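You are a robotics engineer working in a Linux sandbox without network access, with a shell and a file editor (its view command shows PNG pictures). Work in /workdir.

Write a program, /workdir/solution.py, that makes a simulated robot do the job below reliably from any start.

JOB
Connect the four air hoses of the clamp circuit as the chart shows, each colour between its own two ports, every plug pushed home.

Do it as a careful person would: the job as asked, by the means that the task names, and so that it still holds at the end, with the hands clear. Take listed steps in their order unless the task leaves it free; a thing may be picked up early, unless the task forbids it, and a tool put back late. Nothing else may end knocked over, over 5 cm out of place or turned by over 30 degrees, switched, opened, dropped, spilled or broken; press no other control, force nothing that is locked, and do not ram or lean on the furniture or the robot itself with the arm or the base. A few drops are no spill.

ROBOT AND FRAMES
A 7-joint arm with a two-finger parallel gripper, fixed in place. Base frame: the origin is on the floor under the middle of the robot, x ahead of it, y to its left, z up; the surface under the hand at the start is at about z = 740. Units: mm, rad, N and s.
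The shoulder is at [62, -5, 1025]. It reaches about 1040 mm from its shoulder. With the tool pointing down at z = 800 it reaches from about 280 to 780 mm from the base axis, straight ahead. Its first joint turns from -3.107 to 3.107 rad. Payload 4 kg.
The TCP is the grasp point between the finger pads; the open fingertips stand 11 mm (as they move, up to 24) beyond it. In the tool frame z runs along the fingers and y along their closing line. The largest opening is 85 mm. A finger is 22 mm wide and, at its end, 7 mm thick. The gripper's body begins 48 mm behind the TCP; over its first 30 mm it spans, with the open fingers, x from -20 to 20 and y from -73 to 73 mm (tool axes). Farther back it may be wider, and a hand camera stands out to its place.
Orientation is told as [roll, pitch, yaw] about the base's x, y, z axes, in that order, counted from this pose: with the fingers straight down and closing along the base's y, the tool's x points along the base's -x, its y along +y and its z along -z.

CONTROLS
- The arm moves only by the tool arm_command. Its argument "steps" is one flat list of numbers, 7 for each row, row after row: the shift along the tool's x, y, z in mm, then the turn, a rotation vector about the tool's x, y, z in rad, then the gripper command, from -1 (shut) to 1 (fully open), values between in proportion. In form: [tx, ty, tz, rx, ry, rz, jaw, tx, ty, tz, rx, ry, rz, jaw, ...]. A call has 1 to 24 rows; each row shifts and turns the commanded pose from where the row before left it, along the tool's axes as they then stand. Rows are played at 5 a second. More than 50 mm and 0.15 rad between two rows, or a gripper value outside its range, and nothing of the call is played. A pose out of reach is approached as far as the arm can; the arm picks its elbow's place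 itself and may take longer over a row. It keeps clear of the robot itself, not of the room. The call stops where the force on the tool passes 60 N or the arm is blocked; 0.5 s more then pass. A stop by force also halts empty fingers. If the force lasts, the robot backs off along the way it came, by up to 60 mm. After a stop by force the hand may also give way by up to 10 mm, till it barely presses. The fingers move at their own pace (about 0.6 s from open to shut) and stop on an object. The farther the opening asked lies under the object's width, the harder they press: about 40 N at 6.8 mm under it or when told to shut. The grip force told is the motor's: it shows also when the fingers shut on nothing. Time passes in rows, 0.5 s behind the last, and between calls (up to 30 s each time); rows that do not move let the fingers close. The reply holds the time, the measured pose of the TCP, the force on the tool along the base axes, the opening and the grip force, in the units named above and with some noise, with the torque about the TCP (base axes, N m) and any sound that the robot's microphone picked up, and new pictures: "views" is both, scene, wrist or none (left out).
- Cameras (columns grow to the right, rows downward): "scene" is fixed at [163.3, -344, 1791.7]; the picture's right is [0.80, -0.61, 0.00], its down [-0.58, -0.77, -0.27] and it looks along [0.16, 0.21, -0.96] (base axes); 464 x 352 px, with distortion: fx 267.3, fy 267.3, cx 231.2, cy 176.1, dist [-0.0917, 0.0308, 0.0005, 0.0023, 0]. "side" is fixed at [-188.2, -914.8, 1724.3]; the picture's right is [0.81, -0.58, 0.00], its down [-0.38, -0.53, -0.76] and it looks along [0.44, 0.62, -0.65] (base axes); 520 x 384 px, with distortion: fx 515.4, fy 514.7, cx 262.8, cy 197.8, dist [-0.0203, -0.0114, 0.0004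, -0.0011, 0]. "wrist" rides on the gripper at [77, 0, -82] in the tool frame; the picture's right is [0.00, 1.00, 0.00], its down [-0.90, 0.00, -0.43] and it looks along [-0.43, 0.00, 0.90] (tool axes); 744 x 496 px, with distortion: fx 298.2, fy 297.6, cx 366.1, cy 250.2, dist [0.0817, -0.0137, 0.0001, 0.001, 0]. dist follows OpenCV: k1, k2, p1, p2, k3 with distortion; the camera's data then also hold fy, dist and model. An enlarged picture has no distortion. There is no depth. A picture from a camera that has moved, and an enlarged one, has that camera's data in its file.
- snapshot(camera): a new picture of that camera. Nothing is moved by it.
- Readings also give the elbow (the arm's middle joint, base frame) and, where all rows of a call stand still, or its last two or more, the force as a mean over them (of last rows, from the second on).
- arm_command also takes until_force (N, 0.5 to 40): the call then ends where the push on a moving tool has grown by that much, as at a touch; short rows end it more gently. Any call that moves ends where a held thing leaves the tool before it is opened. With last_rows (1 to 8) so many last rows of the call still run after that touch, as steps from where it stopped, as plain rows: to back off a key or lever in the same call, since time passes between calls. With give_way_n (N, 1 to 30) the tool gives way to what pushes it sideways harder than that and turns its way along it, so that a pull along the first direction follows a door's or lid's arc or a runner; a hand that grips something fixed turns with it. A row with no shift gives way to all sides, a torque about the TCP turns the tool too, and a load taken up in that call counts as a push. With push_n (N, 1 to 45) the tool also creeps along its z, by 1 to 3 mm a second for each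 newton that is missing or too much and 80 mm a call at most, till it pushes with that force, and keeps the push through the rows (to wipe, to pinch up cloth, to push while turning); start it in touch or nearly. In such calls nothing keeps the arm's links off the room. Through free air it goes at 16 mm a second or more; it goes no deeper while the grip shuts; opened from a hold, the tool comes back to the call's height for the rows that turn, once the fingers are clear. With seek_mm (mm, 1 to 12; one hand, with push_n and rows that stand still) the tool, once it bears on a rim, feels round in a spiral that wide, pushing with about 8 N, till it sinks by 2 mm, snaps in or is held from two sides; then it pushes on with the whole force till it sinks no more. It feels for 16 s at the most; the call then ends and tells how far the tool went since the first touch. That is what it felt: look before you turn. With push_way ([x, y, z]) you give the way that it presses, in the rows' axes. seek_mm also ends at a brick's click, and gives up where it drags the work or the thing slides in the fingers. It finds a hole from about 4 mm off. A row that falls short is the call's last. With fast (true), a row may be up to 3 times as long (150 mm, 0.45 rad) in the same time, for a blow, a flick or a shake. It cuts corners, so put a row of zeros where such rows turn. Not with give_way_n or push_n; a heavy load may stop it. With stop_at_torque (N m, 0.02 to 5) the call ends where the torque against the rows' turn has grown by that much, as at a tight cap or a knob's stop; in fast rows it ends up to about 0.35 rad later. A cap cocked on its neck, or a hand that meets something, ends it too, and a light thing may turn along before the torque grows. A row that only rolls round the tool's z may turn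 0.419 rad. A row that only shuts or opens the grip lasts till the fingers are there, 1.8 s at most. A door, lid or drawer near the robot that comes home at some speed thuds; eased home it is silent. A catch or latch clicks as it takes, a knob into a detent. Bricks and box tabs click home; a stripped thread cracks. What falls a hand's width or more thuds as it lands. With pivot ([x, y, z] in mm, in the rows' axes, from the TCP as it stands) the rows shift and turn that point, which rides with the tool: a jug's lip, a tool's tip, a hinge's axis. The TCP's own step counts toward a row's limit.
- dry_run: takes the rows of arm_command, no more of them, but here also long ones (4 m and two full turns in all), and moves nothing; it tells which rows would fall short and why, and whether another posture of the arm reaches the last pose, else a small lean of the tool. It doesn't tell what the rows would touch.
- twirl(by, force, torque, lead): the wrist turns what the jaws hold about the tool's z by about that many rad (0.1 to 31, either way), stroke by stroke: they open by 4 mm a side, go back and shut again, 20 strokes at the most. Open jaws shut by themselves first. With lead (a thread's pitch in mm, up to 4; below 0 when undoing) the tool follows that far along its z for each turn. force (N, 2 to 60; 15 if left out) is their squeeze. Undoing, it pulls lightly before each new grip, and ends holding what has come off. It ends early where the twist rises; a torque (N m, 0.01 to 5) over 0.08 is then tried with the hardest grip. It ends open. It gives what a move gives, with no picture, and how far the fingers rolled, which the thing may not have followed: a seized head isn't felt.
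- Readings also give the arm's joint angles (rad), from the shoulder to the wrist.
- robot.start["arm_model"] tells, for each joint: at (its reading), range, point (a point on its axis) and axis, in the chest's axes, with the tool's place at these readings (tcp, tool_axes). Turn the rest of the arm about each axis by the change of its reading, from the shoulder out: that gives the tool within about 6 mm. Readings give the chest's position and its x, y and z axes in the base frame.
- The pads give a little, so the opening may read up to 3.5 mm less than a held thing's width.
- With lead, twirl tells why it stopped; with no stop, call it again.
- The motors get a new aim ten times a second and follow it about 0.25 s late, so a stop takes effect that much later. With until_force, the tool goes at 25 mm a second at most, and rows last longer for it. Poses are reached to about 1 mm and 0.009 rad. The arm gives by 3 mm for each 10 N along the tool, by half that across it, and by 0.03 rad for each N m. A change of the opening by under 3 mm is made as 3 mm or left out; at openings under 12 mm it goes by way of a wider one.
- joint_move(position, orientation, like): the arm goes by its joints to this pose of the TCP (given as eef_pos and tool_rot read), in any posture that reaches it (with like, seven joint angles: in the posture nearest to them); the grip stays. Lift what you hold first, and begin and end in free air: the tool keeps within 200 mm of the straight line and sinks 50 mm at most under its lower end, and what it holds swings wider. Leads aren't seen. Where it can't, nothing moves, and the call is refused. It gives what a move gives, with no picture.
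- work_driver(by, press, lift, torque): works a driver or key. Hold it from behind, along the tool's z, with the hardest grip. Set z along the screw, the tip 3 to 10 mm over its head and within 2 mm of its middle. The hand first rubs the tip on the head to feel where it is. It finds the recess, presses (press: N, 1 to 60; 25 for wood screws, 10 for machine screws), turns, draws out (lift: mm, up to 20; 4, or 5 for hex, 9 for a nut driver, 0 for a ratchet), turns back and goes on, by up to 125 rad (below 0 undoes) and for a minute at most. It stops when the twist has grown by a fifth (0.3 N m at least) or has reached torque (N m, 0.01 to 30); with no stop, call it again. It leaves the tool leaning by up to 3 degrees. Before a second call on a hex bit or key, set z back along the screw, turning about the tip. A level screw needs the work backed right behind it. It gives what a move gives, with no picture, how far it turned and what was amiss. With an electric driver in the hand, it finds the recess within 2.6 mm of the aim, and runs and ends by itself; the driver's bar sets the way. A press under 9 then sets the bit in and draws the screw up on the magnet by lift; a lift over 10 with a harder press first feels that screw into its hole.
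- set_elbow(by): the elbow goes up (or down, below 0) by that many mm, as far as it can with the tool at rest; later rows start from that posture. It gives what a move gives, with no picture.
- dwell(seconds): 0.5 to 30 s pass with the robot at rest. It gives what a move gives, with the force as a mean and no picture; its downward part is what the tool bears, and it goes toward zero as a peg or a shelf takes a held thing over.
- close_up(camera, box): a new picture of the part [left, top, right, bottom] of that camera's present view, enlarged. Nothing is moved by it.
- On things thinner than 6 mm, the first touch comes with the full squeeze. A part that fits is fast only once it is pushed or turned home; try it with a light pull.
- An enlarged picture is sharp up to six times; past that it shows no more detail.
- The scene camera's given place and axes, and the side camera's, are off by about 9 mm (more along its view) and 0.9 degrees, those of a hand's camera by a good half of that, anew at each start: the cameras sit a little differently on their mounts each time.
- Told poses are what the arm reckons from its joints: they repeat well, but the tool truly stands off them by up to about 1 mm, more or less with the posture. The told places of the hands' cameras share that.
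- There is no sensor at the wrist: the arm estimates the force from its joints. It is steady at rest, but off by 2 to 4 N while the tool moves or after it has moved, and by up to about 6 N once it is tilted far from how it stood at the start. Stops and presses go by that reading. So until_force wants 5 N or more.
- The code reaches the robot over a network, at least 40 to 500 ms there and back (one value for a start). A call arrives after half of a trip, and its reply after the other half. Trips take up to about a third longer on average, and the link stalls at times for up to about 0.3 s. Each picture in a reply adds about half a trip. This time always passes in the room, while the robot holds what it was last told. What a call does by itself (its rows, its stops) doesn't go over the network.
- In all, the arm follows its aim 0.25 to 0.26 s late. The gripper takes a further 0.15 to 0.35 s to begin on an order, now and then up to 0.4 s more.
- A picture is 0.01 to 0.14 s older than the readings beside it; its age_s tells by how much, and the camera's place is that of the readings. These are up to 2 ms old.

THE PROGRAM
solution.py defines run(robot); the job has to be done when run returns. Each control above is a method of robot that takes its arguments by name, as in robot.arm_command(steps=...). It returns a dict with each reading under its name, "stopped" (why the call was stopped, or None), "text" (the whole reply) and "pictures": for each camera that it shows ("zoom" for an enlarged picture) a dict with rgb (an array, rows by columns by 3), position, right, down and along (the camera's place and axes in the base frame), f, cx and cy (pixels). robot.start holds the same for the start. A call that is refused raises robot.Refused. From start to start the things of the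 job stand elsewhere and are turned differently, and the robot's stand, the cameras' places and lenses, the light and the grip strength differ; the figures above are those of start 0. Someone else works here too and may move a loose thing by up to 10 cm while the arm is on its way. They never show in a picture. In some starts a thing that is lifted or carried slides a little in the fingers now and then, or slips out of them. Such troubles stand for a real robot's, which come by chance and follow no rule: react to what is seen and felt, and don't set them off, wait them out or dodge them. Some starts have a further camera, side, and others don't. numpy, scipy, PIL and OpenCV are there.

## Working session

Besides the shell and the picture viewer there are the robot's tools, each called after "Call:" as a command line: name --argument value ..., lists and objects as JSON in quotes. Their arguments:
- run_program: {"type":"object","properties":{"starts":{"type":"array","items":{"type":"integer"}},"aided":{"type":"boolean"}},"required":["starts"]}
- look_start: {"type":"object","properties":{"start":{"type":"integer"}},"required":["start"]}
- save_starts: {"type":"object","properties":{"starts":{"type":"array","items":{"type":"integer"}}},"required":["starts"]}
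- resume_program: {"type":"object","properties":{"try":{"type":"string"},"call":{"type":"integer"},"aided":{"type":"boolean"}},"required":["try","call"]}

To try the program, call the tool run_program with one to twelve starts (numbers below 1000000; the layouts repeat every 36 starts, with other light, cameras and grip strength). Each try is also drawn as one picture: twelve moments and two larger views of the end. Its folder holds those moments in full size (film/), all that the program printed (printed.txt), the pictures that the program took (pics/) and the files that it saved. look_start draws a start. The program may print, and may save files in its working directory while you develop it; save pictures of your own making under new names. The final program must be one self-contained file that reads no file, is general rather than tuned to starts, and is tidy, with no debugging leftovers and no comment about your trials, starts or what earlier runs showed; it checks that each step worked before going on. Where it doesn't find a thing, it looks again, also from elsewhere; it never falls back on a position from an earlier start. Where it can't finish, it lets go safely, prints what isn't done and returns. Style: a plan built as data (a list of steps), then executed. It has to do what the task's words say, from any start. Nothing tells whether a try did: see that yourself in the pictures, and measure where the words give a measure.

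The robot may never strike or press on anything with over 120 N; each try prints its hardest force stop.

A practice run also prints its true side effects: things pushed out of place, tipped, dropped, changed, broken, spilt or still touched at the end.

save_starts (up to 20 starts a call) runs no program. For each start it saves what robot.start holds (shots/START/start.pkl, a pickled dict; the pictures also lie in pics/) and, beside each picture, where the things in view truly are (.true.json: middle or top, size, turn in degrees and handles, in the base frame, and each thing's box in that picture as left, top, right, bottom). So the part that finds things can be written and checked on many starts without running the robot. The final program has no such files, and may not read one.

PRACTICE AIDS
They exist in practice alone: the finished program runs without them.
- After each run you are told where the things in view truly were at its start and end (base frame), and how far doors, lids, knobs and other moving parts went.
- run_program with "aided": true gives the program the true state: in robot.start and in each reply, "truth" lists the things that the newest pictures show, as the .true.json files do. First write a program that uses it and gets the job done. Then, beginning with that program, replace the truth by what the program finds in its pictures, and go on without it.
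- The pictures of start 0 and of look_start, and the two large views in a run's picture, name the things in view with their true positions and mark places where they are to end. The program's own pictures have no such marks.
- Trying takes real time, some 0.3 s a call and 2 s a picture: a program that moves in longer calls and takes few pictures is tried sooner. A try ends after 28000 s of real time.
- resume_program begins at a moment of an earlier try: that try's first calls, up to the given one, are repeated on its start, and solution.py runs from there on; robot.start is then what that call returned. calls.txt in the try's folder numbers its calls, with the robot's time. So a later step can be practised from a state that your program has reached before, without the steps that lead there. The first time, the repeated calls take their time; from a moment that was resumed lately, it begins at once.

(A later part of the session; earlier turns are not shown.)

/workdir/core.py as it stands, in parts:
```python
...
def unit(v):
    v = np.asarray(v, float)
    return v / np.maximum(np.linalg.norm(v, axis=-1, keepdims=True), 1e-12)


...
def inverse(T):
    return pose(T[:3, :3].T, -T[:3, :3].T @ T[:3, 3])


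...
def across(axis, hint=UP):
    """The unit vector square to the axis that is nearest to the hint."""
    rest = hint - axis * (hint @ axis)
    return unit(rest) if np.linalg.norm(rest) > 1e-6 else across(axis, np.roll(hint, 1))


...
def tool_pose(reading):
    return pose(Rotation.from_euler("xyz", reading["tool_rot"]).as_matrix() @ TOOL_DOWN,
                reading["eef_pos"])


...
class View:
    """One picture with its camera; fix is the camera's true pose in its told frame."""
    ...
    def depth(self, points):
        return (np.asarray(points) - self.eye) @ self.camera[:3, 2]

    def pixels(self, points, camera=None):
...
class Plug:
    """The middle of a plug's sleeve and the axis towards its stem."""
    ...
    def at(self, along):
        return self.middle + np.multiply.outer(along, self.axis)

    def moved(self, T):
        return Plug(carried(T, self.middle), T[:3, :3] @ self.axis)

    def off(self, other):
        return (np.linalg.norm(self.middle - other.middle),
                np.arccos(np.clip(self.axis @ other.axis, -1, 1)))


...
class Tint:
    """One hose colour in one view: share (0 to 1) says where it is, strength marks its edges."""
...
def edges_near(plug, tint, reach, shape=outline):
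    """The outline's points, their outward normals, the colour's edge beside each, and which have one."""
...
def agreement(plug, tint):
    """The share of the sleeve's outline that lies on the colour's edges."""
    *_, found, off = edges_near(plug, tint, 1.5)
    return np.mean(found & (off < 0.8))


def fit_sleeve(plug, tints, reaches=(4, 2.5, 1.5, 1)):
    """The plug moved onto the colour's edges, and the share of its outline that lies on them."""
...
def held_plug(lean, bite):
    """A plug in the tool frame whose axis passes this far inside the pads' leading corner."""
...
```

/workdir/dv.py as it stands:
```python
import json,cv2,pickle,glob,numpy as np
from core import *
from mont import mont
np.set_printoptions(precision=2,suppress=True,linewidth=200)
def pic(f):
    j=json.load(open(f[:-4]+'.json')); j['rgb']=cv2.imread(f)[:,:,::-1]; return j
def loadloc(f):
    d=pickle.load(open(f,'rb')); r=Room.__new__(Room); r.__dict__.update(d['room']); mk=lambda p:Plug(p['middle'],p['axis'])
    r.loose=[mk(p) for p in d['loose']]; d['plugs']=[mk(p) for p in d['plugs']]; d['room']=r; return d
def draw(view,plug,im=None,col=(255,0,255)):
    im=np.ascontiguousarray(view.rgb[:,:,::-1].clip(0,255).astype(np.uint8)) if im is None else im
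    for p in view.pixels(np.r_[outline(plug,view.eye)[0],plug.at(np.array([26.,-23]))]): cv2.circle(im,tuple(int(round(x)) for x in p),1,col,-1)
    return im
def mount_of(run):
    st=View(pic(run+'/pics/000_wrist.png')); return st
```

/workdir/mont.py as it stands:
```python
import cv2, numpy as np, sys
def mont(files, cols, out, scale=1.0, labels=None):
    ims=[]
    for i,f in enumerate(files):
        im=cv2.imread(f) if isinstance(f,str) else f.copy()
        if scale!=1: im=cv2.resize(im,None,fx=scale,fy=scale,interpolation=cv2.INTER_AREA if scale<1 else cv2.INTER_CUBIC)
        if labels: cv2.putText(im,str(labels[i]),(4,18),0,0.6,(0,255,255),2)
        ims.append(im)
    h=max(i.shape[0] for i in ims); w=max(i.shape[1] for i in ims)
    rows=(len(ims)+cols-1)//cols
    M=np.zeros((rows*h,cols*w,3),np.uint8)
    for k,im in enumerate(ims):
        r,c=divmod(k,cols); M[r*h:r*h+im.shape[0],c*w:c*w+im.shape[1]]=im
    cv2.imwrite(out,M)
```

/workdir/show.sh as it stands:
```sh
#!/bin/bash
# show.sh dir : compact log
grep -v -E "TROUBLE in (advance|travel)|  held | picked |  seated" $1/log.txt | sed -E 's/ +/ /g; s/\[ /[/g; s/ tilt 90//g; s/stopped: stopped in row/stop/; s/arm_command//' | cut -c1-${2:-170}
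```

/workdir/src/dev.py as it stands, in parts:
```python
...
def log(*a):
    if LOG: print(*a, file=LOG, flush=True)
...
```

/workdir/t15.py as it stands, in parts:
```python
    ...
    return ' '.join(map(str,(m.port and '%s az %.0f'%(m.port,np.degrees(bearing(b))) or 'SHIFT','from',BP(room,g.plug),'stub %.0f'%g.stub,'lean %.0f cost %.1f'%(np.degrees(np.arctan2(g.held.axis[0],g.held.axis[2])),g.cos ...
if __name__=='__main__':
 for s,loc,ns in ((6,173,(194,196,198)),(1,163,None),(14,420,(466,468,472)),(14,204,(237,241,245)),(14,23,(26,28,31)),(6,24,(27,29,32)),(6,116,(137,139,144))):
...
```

View /workdir/runs/018_start1/film.png

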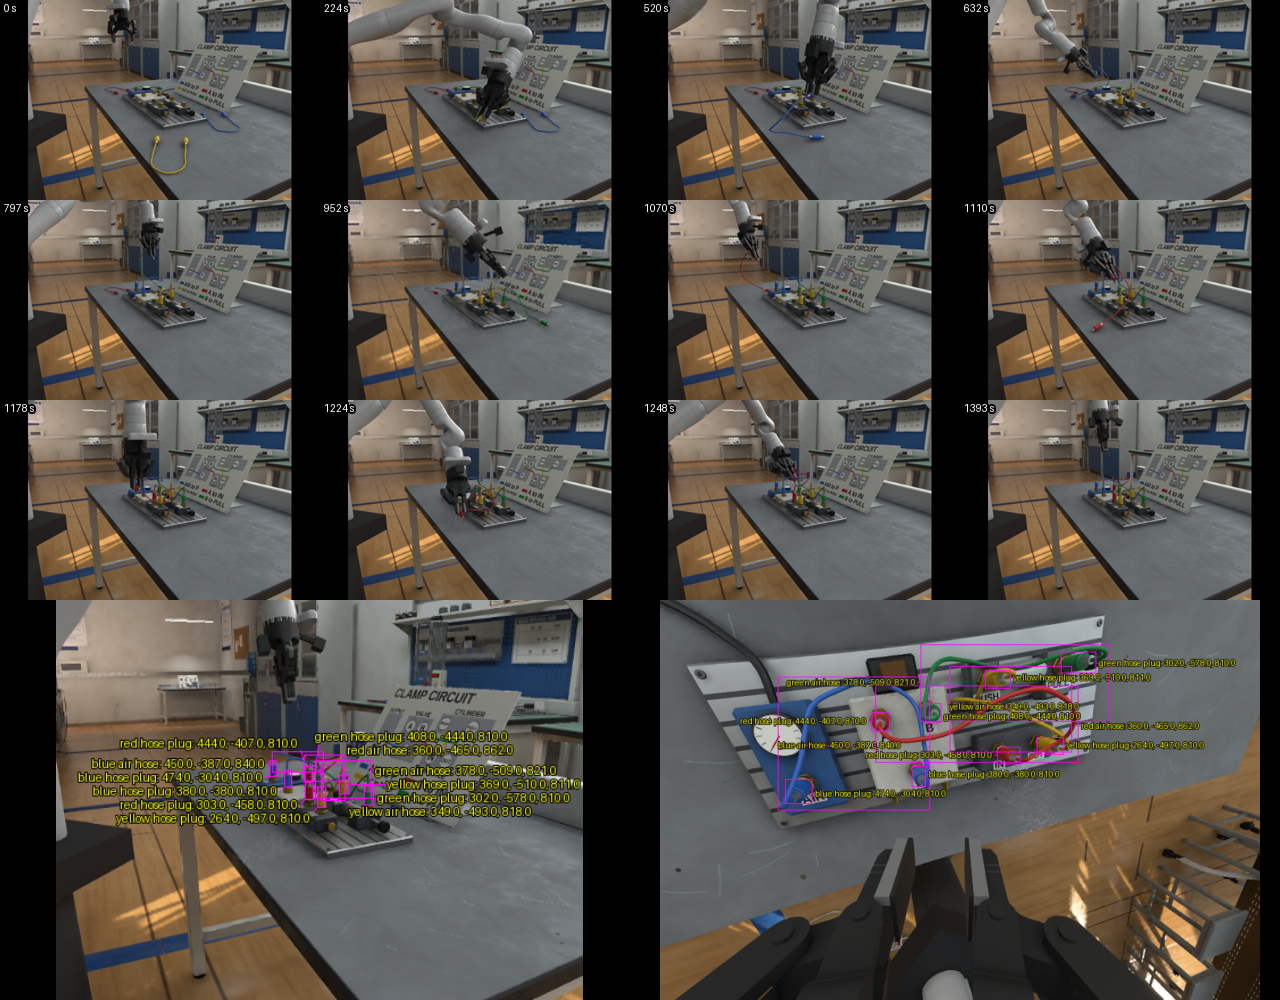

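```bash
cd /workdir; grep -E "held|HIDDEN" runs/018_start*/log.txt | sed -E 's/ +/ /g; s/runs.018_start//; s/.log.txt//; s/\[ /[/g' | awk '{print}' | cut -c1-90 | grep -E "^1:|HIDDEN"; grep -E "leg" runs/018_start1/log.txt | sed -E 's/ +/ /g; s/\.0//g' | sed -n 1,8p; grep -n -E "close_up" runs/018_start1/calls.txt | sed -n 1,400p | awk '{printf "%s ", $1}' | cut -c1-100; head -3 runs/018_start1/calls.txt
```

```text
1:#48 130s held d [0. 0. -0.4] lean 35.3 err [-0.6 0.9 0.1] tilt 1
1:#50 133s held d [-0. 0. -0.4] lean 35.3 err [-0.6 0.2 0.1] tilt 0
1:#106 244s held d [2.4 0. 3.1] lean 44.6 err [1.4 1.1 -1.1] tilt 7
1:#108 247s held d [1.8 0. 3.6] lean 44.2 err [3. 1. -0.5] tilt 7
1:#283 631s held d [-0.2 0. -0.2] lean 45.0 err [0. -0.7 -0.3] tilt 1
1:#285 634s held d [-0.3 0. -0.2] lean 45.0 err [-0.8 -0.6 -0.4] tilt 1
1:#325 705s held d [0.3 0. -1.2] lean 54.7 err [-1.1 -0.3 -0.9] tilt 5
1:#327 707s held d [0.4 0. -1.2] lean 55.0 err [-0.4 0. -0.5] tilt 4
1:#386 849s held d [-2. 0. 2.1] lean 44.0 err [1. -2.2 -0.3] tilt 3
1:#388 852s held d [-1.8 0. 2. ] lean 44.0 err [1.4 -1.6 -0.3] tilt 4
1:#395 860s held d [-2. 0. 2.1] lean 44.0 err [0.8 -2.6 -0.2] tilt 4
1:#480 998s held d [-0.5 0. 0.3] lean 34.2 err [-0.7 -0. -0.1] tilt 1
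1:#482 1001s held d [-0.5 0. 0.3] lean 34.1 err [0.1 -0.3 0.1] tilt 2
1:#530 1112s held d [-0. 0. -0.4] lean 35.3 err [0.2 1.3 0. ] tilt 0
1:#532 1115s held d [-0.2 0. -0.3] lean 35.1 err [-0.4 0.8 0.5] tilt 0
1:#598 1248s held d [-0.3 0. 1.2] lean 44.2 err [-1. -0.1 0.2] tilt 4
1:#600 1250s held d [-0.4 0. 1.2] lean 44.3 err [-0.9 -0.3 -0.1] tilt 3
6:#522 1039s HIDDEN
 leg [-107. -352. 52.] az -124 [([-106, -350, 52], 90), ([-35, -397, 7], 90)] [ 4.2 -0.6 -0.5]
 leg [-107. -351. 200.] az -121 [([-106, -351, 199], 54), ([-31, -398, 12], 66)] [ 0.2 -0.9 -1.9]
 leg [-106. -350. 400.] az 67 [([-106, -350, 399], 19), ([-113, -397, 137], 4)] [ 0.7 1. -0.7]
 leg [-100. -266. 400.] az 73 [([-99, -266, 399], 1), ([-97, -303, 142], 3)] [-1.1 -1.4 -0.8]
 leg [-100. -265. 250.] az 75 [([-99, -266, 249], 1), ([-98, -308, 23], 22)] [0.1 1.4 0.7]
 leg [ -50. -215. 190.] az 75 [([-50, -215, 189], 1), ([-73, -301, 15], 58)] [-1.8 0.8 -0.7]
 leg [ 0. -164. 146.] az 75 [([1, -165, 145], 1), ([-70, -295, 10], 76)] [-1.5 0.2 -0.4]
 leg [ 0. -165. 116.] az 75 [([1, -166, 115], 1), ([-67, -296, 9], 81)] [0.2 1.6 2.5]
17:17 20:20 23:23 28:28 48:48 50:50 68:68 70:70 73:73 77:77 82:82 85:85 88:88 92:92 106:106 108:108 
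1 7.9 s joint_move
2 8.1 s snapshot
3 11.8 s arm_command
```

```bash
cd /workdir; for s in 6 14 18; do ./show.sh runs/018_start$s 150 | grep -v -E "^ leg|inspect .* \[True, True\]" | sed -E 's/ err \[[^]]*\]//g; s/ t0//g; s/ 7\.5\]/]/g; s/ others [0-9]//'; done
```

```text
#18 42s True board [388.1 -0.4 740.4] -0.0 fix [3.8 7.2 1.4] {'red': array([-101., 181.]), 'yellow': array([-5., -359.]), 'green': array([-2., 262.]),
#24 57s locate yellow ['[-45.7 -352.3] h80', '[36.8 -366.9] h78']
 plan OUT az 90 from [-45.7 -352.3] h80 lean 45 cost 0.4 spot [0. -350.] h-90
#65 135s press True depth 12.9 peak 29
#76 154s locate yellow ['[-2.8 -314.3 9.9] h-55 t-13 tilt 81']
 plan PUSH az -45 from [-2.8 -314.3 9.9] h-55 t-13 lean 45 cost 0.8 spot None
#103 201s press True depth 12.3 peak 20
#119 230s locate blue ['[165.5 -329.8] h109', '[86.1 -356.9] h110']
 plan SHIFT from [165.5 -329.8] h109 lean 90 cost 0.2 spot [185. -330.] h30
#148 293s locate blue ['[76.2 -337.9] h67', '[181.4 -332.] h64']
 plan AIR az 150 from [181.4 -332.] h64 lean 35 cost 0.3 spot [104.4 280.5] h60
#186 388s press True depth 12.4 peak 28
#199 414s locate blue ['[81.3 260.7] h86']
 plan P az -120 from [81.3 260.7] h86 lean 55 cost 0.8 spot None
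#224 461s press False depth -0.4 peak 14
#230 467s press False depth -0.3 peak 15
#235 473s press False depth -0.4 peak 14
#240 479s press False depth -0.2 peak 14
#245 484s press False depth -0.5 peak 14
#250 490s press False depth -0.2 peak 15
#265 508s press False depth 16.9 peak 32
#284 531s press False depth 15.3 peak 50
#294 542s press True depth 13.0 peak 27
#311 569s locate green ['[-43.2 270.6] h-102', '[39.1 253.6] h-101']
 plan PULL az -180 from [-43.2 270.6] h-102 lean 35 cost 0.8 spot [147.2 -368.9] h-70
#348 669s press True depth 13.0 peak 21
#361 696s locate green ['[120.4 -369.6] h-104']
 plan B az 75 from [120.4 -369.6] h-104 lean 35 cost 0.2 spot None
#395 758s press True depth 15.1 peak 39
#413 790s locate red ['[-139.9 199.7] h-115', '[-64. 163.8] h-114']
 plan A az 75 from [-139.9 199.7] h-115 lean 35 cost 0.9 spot [182.9 -115.7] h-50
#448 883s press True depth 13.1 peak 22
#460 907s locate red ['[166.6 -94.6 10.9] h4 t-17 tilt 68']
 plan SHIFT from [166.6 -94.6 10.9] h4 t-17 lean 70 cost 0.2 spot [185. 30.] h-90
#486 961s locate red ['[183.9 29.5] h-61']
 plan IN az 15 from [183.9 29.5] h-61 lean 35 cost 1.3 spot None
 #492  {'until_force': 8} stop 4: the force on the tool changed by as much as was aske [] [566.1, 40.5, 768.0] F [-1.1, 0.9, 0.0] w 24.8
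 #492 TROUBLE in pick the fingers met something on the way down
#502 998s locate red ['[184. 29.3] h-61']
 plan IN az -90 from [184. 29.3] h-61 lean 35 cost 2.3 spot None
#522 1039s HIDDEN
#532 1051s press True depth 12.3 peak 25
calls 570 cpu 53
#17 46s True board [488. -99.7 741.1] -0.0 fix [3.8 2.8 6.8] {'red': array([-32., 258.]), 'yellow': array([-91., -334.]), 'green': array([106., 240.])
#25 67s locate yellow ['[-129.4 -353.8] h116', '[-53.3 -316.9] h116']
 plan SHIFT from [-53.3 -316.9] h116 lean 90 cost 0.3 spot [-50. -330.] h30
#52 129s locate yellow ['[-141.4 -325.9] h53', '[-53.2 -332.4] h58']
 plan OUT az 60 from [-141.4 -325.9] h53 lean 35 cost 0.3 spot [-63.3 -338.8] h-110
#87 204s press True depth 12.5 peak 19
#97 225s locate yellow ['[-51.5 -309.] h-74']
 plan PUSH az -105 from [-51.5 -309.] h-74 lean 45 cost 0.5 spot None
#126 279s press True depth 11.7 peak 26
#136 298s inspect yellow [True, False] [[0.0, -165.0, 69.0], [84.0, -100.0, 69.0]]
#157 340s locate yellow ['[83.9 -99.5 69.2] h-26 t-84 tilt 1']
#170 365s locate blue ['[108.4 -309.] h103', '[190.5 -290.4] h100']
 plan SHIFT from [108.4 -309.] h103 lean 90 cost 0.2 spot [60. -375.] h-0
#198 434s locate blue ['[101.7 -346.3] h54 tilt 93', '[58.8 -375.] h-8 tilt 92']
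 plan AIR az 165 from [58.8 -375.] h-8 lean 35 cost 0.2 spot [-106.9 261.5] h130
#233 535s press True depth 13.3 peak 24
#244 555s locate blue ['[-96.8 251.8] h150 tilt 80']
 plan SHIFT from [-44.6 222.5 13.7] h152 t3 stub 60 lean 90 cost 0.8 spot [115. 280.] h60
#274 627s locate blue ['[97.3 284.5 10.6] h92 t-18 tilt 75']
 plan P az -75 from [97.3 284.5 10.6] h92 t-18 lean 35 cost 0.1 spot None
#306 687s press True depth 12.7 peak 31
#322 717s locate green ['[60.8 245.9] h-98', '[148.8 236.3] h-93']
 plan PULL az 135 from [60.8 245.9] h-98 lean 35 cost 0.6 spot [20.8 -368.6] h-110
#362 821s press True depth 13.6 peak 26
#375 848s locate green ['[5. -348.9] h-146']
 plan B az 60 from [5. -348.9] h-146 lean 35 cost 0.9 spot None
#406 907s press True depth 12.9 peak 20
#423 939s locate red ['[-73.6 261.8] h-95', '[9.9 254.7] h-93']
 plan IN az -180 from [-73.6 261.8] h-95 lean 35 cost 0.2 spot [-118.8 -251.6] h-130
#460 1038s press True depth 13.1 peak 22
#471 1060s locate red ['[-146.4 -250.2 9.8] h-134 t-17 tilt 75']
 plan A az 75 from [-146.4 -250.2 9.8] h-134 t-17 lean 35 cost 0.1 spot None
#500 1119s press True depth 13.0 peak 18
calls 539 cpu 64
#17 42s True board [437.3 -50. 740.3] 0.0 fix [1.7 5. -9.2] {'red': array([-0., 281.]), 'yellow': array([22., -327.]), 'green': array([131., 249.]), '
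#24 59s locate yellow ['[-12.4 -350.6] h123', '[57.5 -303.7] h124']
 plan SHIFT from [-12.4 -350.6] h123 lean 90 cost 0.3 spot [5. -330.] h30
 #43  {'until_force': 8} stop 5: the force on the tool changed by as much as was aske [] [442.5, -381.1, 773.6] F [0.7, -1.3, -0.3] w 14.8
#51 120s locate yellow ['[33.2 -321.3] h62', '[2.1 -326.1] h30']
 plan OUT az 75 from [2.1 -326.1] h30 lean 35 cost 0.8 spot [-32.1 -347.1] h-100
#88 192s press True depth 13.6 peak 22
#101 218s locate yellow ['[-23. -314.5 10. ] h-61 t-13 tilt 80']
 plan PUSH az -75 from [-23. -314.5 10. ] h-61 t-13 lean 45 cost 0.4 spot None
#129 267s press True depth 13.8 peak 21
#146 303s locate blue ['[127.7 -354.5] h70', '[206.4 -383.6] h68']
 plan SHIFT from [127.7 -354.5] h70 lean 90 cost 0.2 spot [115. -330.] h30
#174 364s locate blue ['[115.5 -329.7] h30', '[180.9 -382.] h27']
 plan AIR az -105 from [115.5 -329.7] h30 lean 35 cost 0.4 spot [-106.9 261.7] h130
#212 455s press True depth 13.9 peak 22
#223 474s locate blue ['[-117.4 237.7] h166']
 plan P az -30 from [-117.4 237.7] h166 lean 35 cost 0.3 spot None
#252 529s press True depth 13.1 peak 17
#270 560s locate green ['[132.8 249.7] h-83', '[216. 259.] h-82']
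 plan PULL az 180 from [132.8 249.7] h-83 lean 35 cost 0.3 spot [147.2 -368.8] h-70
#311 665s press True depth 13.6 peak 34
#323 694s locate green ['[123.1 -368.6] h-107']
 plan B az 75 from [123.1 -368.6] h-107 lean 35 cost 0.3 spot None
#352 748s press True depth 13.7 peak 20
#370 780s locate red ['[-41.2 279.] h-88', '[42.5 282.3] h-87']
 plan IN az 75 from [-41.2 279.] h-88 lean 35 cost 0.2 spot [-118.9 -251.7] h-130
#408 866s press True depth 12.2 peak 24
#419 884s locate red ['[-111.2 -224.] h-176 tilt 82']
 plan SHIFT from [-111.2 -224.] h-176 lean 90 cost 0.3 spot [-105. -240.] h150
#446 937s locate red ['[-106.4 -238.1] h169 tilt 81']
 plan SHIFT from [-106.4 -238.1] h169 lean 90 cost 0.3 spot [-105. -240.] h150
#474 994s locate red ['[-107.1 -238.5] h172 tilt 81']
 plan SHIFT from [-107.1 -238.5] h172 lean 45 cost 0.6 spot [-105. -15.] h60
#504 1063s locate red ['[-76.7 -68.4] h84']
 plan SHIFT from [-76.7 -68.4] h84 lean 90 cost 1.0 spot [-105. -105.] h90
530 REFUSED joint_move it found no way there; nothing moved
#535 1127s locate red ['[-105. -105.2] h97']
 plan A az 90 from [-105. -105.2] h97 lean 45 cost 0.6 spot None
#565 1180s press True depth 13.6 peak 21
calls 603 cpu 71
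```

```bash
cd /workdir; cat >> dv.py <<'E'
import re
def zooms(run):
    "call number -> zoom picture"
    calls=[int(l.split()[0][1:]) for l in open(f'runs/{run}/texts.txt') if l.startswith('#') and l.split()[1]=='close_up']
    return dict(zip(calls,sorted(glob.glob(f'runs/{run}/pics/*_zoom.png'),key=lambda f:int(f.split('/')[-1].split('_')[0]))))
E
grep -E "held|picked" runs/018_start6/log.txt | sed -E 's/ +/ /g' | sed -n 10,17p; python3 - <<'E'
from dv import *
z1=zooms('018_start1'); z6=zooms('018_start6')
print([k for k in z6 if 195<k<300],[k for k in z1 if 130<k<143])
a=[k for k in z6 if 205<k<300]
mont([z1[77],z1[388],z1[108]]+[z6[k] for k in a[1:4]]+[z1[k] for k in z1 if 133<k<143],3,'v/a.png',0.6,labels=[77,388,108]+a[1:4]+[k for k in z1 if 133<k<143])
E
```

```text
#175 374s held d [ 0.8 0. -1.4] lean 37.0 err [-1.8 1.2 0.8] tilt 5
#207 429s picked w 14.8 F [0.7 0. 0.1]
#218 454s held d [-1.9 0. 2. ] lean 55.1 err [0.8 1.5 0.7] tilt 19
#220 456s held d [-2.5 0. 2.7] lean 55.7 err [1.2 1.3 1. ] tilt 18
#226 462s held d [-2.3 0. 2.4] lean 55.3 err [0.6 1.6 1.1] tilt 18
#285 531s held d [-4.6 0. -2.1] lean 55.9 err [-0.7 -0.2 -0.4] tilt 2
#319 588s picked w 14.8 F [-0.1 0. -1.3]
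#337 656s held d [-0.6 0. -0.3] lean 34.5 err [ 0.6 -0.3 0.6] tilt 0
[196, 199, 204, 218, 220, 226, 285] [137, 140, 142]
```

View /workdir/v/a.png

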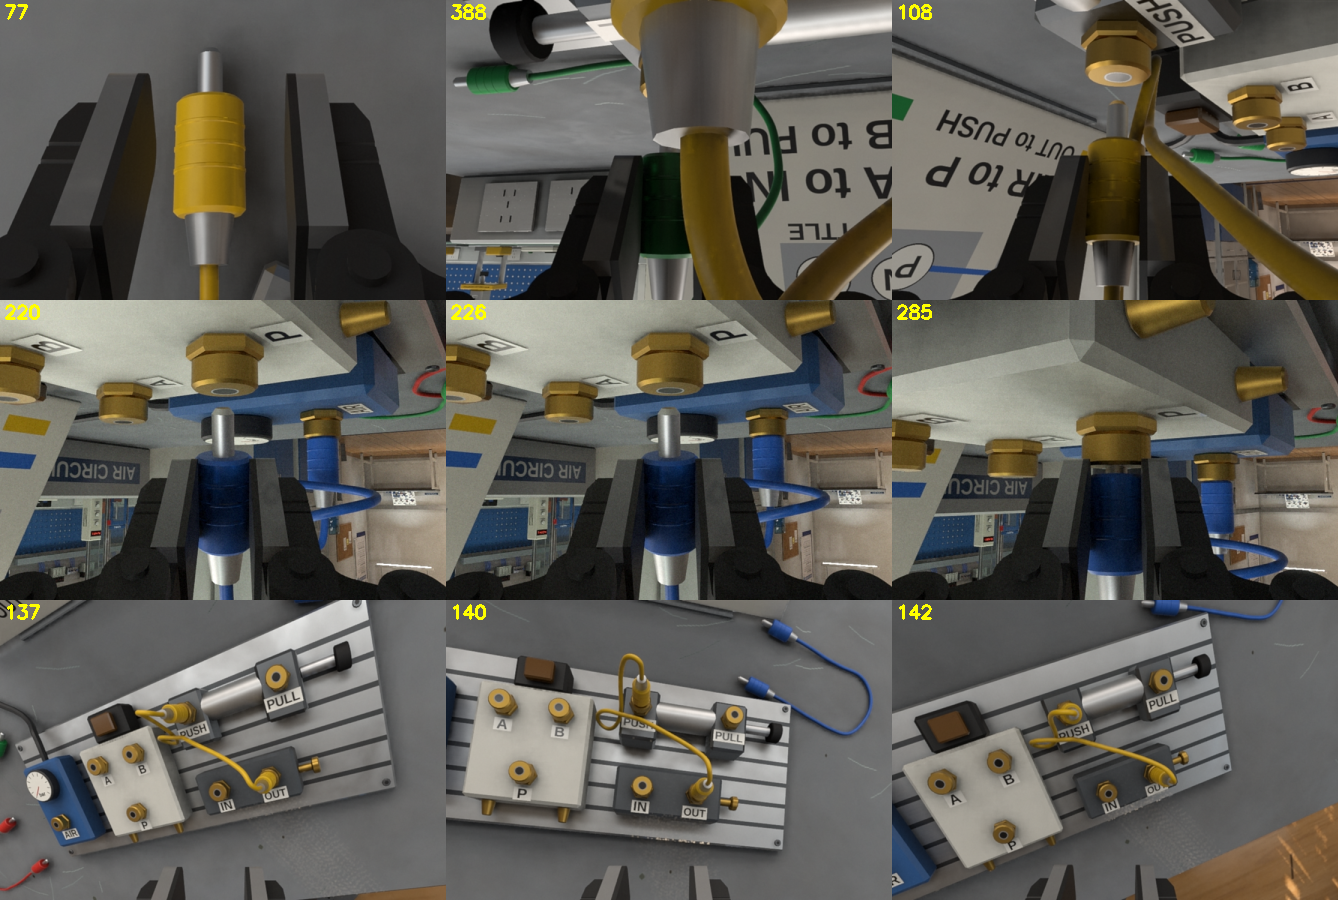

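```bash
cd /workdir; grep -h "picked w [0-9]\." runs/018_start*/log.txt; cat > t16.py <<'E'
from dv import *
import sys
def cases(runs):
    for run in runs:
        s=int(run.split('start')[1]); z=zooms(run)
        d=loadloc(sorted(glob.glob(f'runs/{run}/loc*.pkl'))[0]); st=pickle.load(open(f'shots/{s%36 if s%36<20 else 0}/start.pkl','rb'))
        mount=inverse(tool_pose(st))@View(pic(f'runs/{run}/pics/000_wrist.png')).told
        for l in open(f'runs/{run}/log.txt'):
            if ' locate ' in l: c=l.split()[3]
            if l.startswith('  plan'): lean=int(re.search(r'lean (\d+)',l).group(1))
            if ' held d' in l:
                n=int(l.split()[0][1:]); dd=np.array(re.search(r'd \[(.*?)\]',l).group(1).split(),float); tilt=int(l.split()[-1]) if 'tilt' in l else -1
                v=View(pic(z[n]),d['fix']); tool=v.told@inverse(mount); t=Tint(v,c,d['room'].board)
                est=[(h,measure_old(h,tool,t)) for h in (held_plug(lean,7),held_plug(lean,10))]
                est=[e for e in est if e[1]]
                if not est: continue
                h,m=min(est,key=lambda e:np.linalg.norm(e[1].middle-e[0].middle-dd))
                yield s,n,c,lean,tilt,h,m,tool,t
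measure_old=measure_held
STEM_RADIUS,NECK,HR=3.0,3.6,2.0
def ends(plug, eye):
    front = across(plug.axis, unit(eye - plug.middle)); side = np.cross(plug.axis, front)
    height = (eye - plug.middle) @ plug.axis
    points,outs=[],[]
    for along, outer, inner, sign, ys in ((13,6.7,STEM_RADIUS,1,(-5,-4.2,-2,-1,0,1,2,4.2,5)),(-13,6.7,5.0,-1,(-4,-3,-2,-1,0,1,2,3,4)),(-23,NECK,HR,1,np.linspace(-.8,.8,9))):
        y=np.array(ys,float)[:,None]
        if (height-along)*np.sign(along)>0: depth=np.where(np.abs(y)<inner,np.sqrt(np.abs(inner**2-y*y)),-np.sqrt(outer**2-y*y))
        else: depth=np.sqrt(outer**2-y*y)
        points.append(plug.at(along)+y*side+depth*front); outs.append(np.tile(sign*plug.axis,(9,1)))
    return np.concatenate(points),np.concatenate(outs)
def measure_new(held,tool,tint,sig=0.15,spread=np.array([3.0,1.5,0.12])):
    view=tint.view; inward=np.cross([0,1,0],held.axis)
    def slid(x): return Plug(held.middle+x[0]*held.axis+x[1]*inward,held.axis+x[2]*inward)
    x=np.zeros(3)
    for reach in (9,2.5,1.5):
        _,normals,edges,found,_=edges_near(slid(x).moved(tool),tint,reach,ends)
        if found.reshape(3,-1)[:2].sum(axis=1).min()<4: return None,None
        if reach==9: found[18:]=False
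        def offs(x):
            p=ends(slid(x).moved(tool),view.eye)[0]
            return np.sum((view.pixels(p)-edges)*normals,axis=1)*view.depth(p)/view.f[0]
        def misses(x): return np.r_[offs(x)[found]/sig,x/spread]
        x=least_squares(misses,x,x_scale=spread,loss='soft_l1').x
    return slid(x),np.where(found,offs(x),np.nan)
if __name__=='__main__':
    np.set_printoptions(precision=1)
    last=None; R=[]
    for s,n,c,lean,tilt,h,m,tool,t in cases(['018_start1','018_start6','018_start14','018_start18']):
        p,r=measure_new(h,tool,t)
        inward=np.cross([0,1,0],h.axis)
        def f(p):
            w=p.moved(tool); return 'in %4.1f pitch %5.1f tilt %4.1f tip %4.1f'%((p.middle-h.middle)@inward,np.degrees(np.arcsin(p.axis@inward)),np.degrees(np.arccos(-w.axis[2])),(p.at(26)-h.at(26))@inward)
        if p is not None: R.append(r)
        if last!=(s,c,lean) or tilt>3: print(s,n,c[0],lean,'true',tilt,'| old',f(m)[:22],f(m)[-8:],'| new',p and f(p),p and np.isfinite(r).reshape(3,-1).sum(1))
        last=(s,c,lean)
    np.set_printoptions(precision=2); print(np.nanmedian(R,axis=0).reshape(3,-1))
E
python3 t16.py 2>&1 | grep -v Warn
```

```text
#210 437s  picked w 2.4 F [0.6 0.5 2.1]
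#251 575s  picked w 2.5 F [-0.9 -0.1  0.4]
1 48 y 35 true 1 | old in  0.2 pitch   0.3 ti tip  0.4 | new in -0.3 pitch   1.2 tilt  1.2 tip  0.3 [9 9 0]
1 106 y 45 true 7 | old in -0.5 pitch  -0.4 ti tip -0.7 | new in  0.7 pitch  -6.6 tilt  6.4 tip -2.3 [8 9 9]
1 108 y 45 true 7 | old in -1.3 pitch  -0.8 ti tip -1.6 | new in  0.3 pitch  -7.4 tilt  7.2 tip -3.0 [8 9 9]
1 283 b 45 true 1 | old in  0.0 pitch   0.0 ti tip  0.0 | new in  0.0 pitch  -0.4 tilt  0.6 tip -0.2 [9 9 0]
1 325 b 55 true 5 | old in  1.1 pitch  -0.3 ti tip  1.0 | new in  0.8 pitch  -2.9 tilt  3.0 tip -0.5 [9 9 0]
1 327 b 55 true 4 | old in  1.2 pitch  -0.0 ti tip  1.2 | new in  1.0 pitch  -1.8 tilt  1.4 tip  0.2 [9 9 0]
1 386 g 45 true 3 | old in -2.9 pitch  -1.0 ti tip -3.4 | new in -4.5 pitch  12.2 tilt 12.1 tip  1.0 [8 9 0]
1 388 g 45 true 4 | old in -2.7 pitch  -1.0 ti tip -3.2 | new in -3.5 pitch   0.3 tilt  1.4 tip -3.4 [6 9 0]
1 395 g 45 true 4 | old in -2.9 pitch  -1.0 ti tip -3.4 | new in -3.6 pitch   0.4 tilt  1.4 tip -3.4 [6 9 0]
1 480 g 35 true 1 | old in -0.5 pitch  -0.8 ti tip -0.9 | new in -1.4 pitch   0.8 tilt  1.1 tip -1.0 [9 9 0]
1 530 r 35 true 0 | old in  0.2 pitch   0.3 ti tip  0.3 | new in -0.5 pitch   2.1 tilt  1.9 tip  0.5 [8 9 0]
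1 598 r 45 true 4 | old in -1.0 pitch  -0.8 ti tip -1.4 | new in -0.7 pitch  -4.7 tilt  4.8 tip -2.8 [9 9 0]
6 49 y 45 true 5 | old in  0.5 pitch   0.3 ti tip  0.6 | new in -0.2 pitch   4.7 tilt  4.8 tip  1.9 [9 9 9]
6 51 y 45 true 4 | old in  0.4 pitch   0.2 ti tip  0.5 | new in -0.3 pitch   4.5 tilt  3.9 tip  1.7 [9 9 9]
6 173 b 35 true 7 | old in  1.5 pitch   2.2 ti tip  2.5 | new in -0.1 pitch   6.5 tilt  6.6 tip  2.8 [9 9 9]
6 175 b 35 true 5 | old in  1.4 pitch   2.0 ti tip  2.3 | new in -0.1 pitch   6.8 tilt  4.6 tip  3.0 [9 9 9]
6 218 b 55 true 19 | old in -2.7 pitch   0.1 ti tip -2.7 | new in -1.6 pitch  18.8 tilt 19.0 tip  6.8 [9 9 9]
6 220 b 55 true 18 | old in -3.6 pitch   0.7 ti tip -3.3 | new in -1.6 pitch  18.4 tilt 18.0 tip  6.6 [9 9 9]
6 226 b 55 true 18 | old in -3.3 pitch   0.3 ti tip -3.1 | new in -1.4 pitch  18.6 tilt 18.3 tip  6.9 [9 9 9]
6 337 g 35 true 0 | old in -0.3 pitch  -0.5 ti tip -0.6 | new in -0.3 pitch  -1.2 tilt  1.3 tip -0.9 [9 9 5]
6 379 g 35 true 9 | old in -2.5 pitch  -6.0 ti tip -5.3 | new in  0.2 pitch  -9.7 tilt  9.7 tip -4.2 [8 9 2]
6 436 r 35 true 0 | old in  0.0 pitch   0.1 ti tip  0.1 | new in -1.4 pitch   2.6 tilt  2.4 tip -0.3 [9 9 9]
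14 76 y 35 true 1 | old in -0.3 pitch  -0.3 ti tip -0.5 | new in -0.6 pitch   0.2 tilt  0.3 tip -0.5 [9 9 0]
14 114 y 45 true 1 | old in -0.3 pitch  -0.1 ti tip -0.3 | new in -0.5 pitch  -1.0 tilt  0.8 tip -0.9 [9 9 9]
14 221 b 35 true 3 | old in  1.9 pitch   2.2 ti tip  2.9 | new in  1.0 pitch   5.8 tilt  6.1 tip  3.7 [9 9 0]
14 348 g 35 true 0 | old in -0.8 pitch  -1.2 ti tip -1.3 | new in -1.1 pitch  -0.5 tilt  0.9 tip -1.3 [9 9 9]
14 447 r 35 true 1 | old in  0.2 pitch   0.3 ti tip  0.3 | new in -0.5 pitch   2.5 tilt  2.5 tip  0.6 [9 9 0]
18 76 y 35 true 0 | old in  0.2 pitch   0.0 ti tip  0.2 | new in -1.2 pitch   2.0 tilt  1.4 tip -0.3 [9 9 8]
18 118 y 45 true 1 | old in -0.5 pitch  -0.5 ti tip -0.7 | new in -0.0 pitch  -2.8 tilt  3.3 tip -1.3 [9 9 9]
18 198 b 35 true 1 | old in  0.1 pitch   0.0 ti tip  0.1 | new in -1.1 pitch   2.0 tilt  2.0 tip -0.2 [9 9 9]
18 295 g 35 true 6 | old in  0.8 pitch   1.4 ti tip  1.5 | new in -0.4 pitch   3.1 tilt  2.9 tip  1.0 [9 9 8]
18 297 g 35 true 5 | old in  0.3 pitch   0.6 ti tip  0.5 | new in -1.0 pitch   3.5 tilt  2.0 tip  0.6 [8 8 7]
18 395 r 35 true 5 | old in  0.9 pitch   1.5 ti tip  1.6 | new in -1.2 pitch   7.0 tilt  7.0 tip  2.0 [9 9 9]
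18 397 r 35 true 4 | old in  1.0 pitch   1.4 ti tip  1.6 | new in -1.0 pitch   6.8 tilt  5.3 tip  2.1 [9 9 9]
18 553 r 45 true 1 | old in  0.7 pitch   0.3 ti tip  0.8 | new in  0.4 pitch   2.0 tilt  1.7 tip  1.3 [9 9 9]
[[ 0.14  0.09  0.03  0.01 -0.01 -0.02 -0.03 -0.06 -0.09]
 [ 0.   -0.   -0.02 -0.02 -0.02 -0.02 -0.01  0.03  0.09]
 [ 0.01 -0.    0.   -0.01  0.   -0.   -0.01 -0.01 -0.02]]
```

```bash
cd /workdir; python3 - <<'E'
from dv import *
run='018_start1'; z=zooms(run); d=loadloc(f'runs/{run}/loc073.pkl'); room=d['room']
ts=[Tint(View(pic(z[n]),d['fix']),'yellow',room.board) for n in (68,70,73)]; c=Tint(View(pic(z[77]),d['fix']),'yellow',room.board)
p0=d['plugs'][0]; p,q=fit_sleeve(p0,[*ts,c,c],(3,1.5,1)); print(p.off(p0),p.axis,q,agreement(p,c),[agreement(p,t) for t in ts])
mont([draw(c.view,p),cv2.cvtColor((c.share*255).astype(np.uint8),cv2.COLOR_GRAY2BGR),cv2.cvtColor((c.strength*2).clip(0,255).astype(np.uint8),cv2.COLOR_GRAY2BGR)],3,'v/a.png',0.55)
E
```

```text
(np.float64(1.8554481448012523), np.float64(0.10334133143833109)) [-0.92  0.37 -0.1 ] 0.8586956521739131 0.1956521739130435 [np.float64(0.8913043478260869), np.float64(0.7391304347826086), np.float64(0.8260869565217391)]
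```

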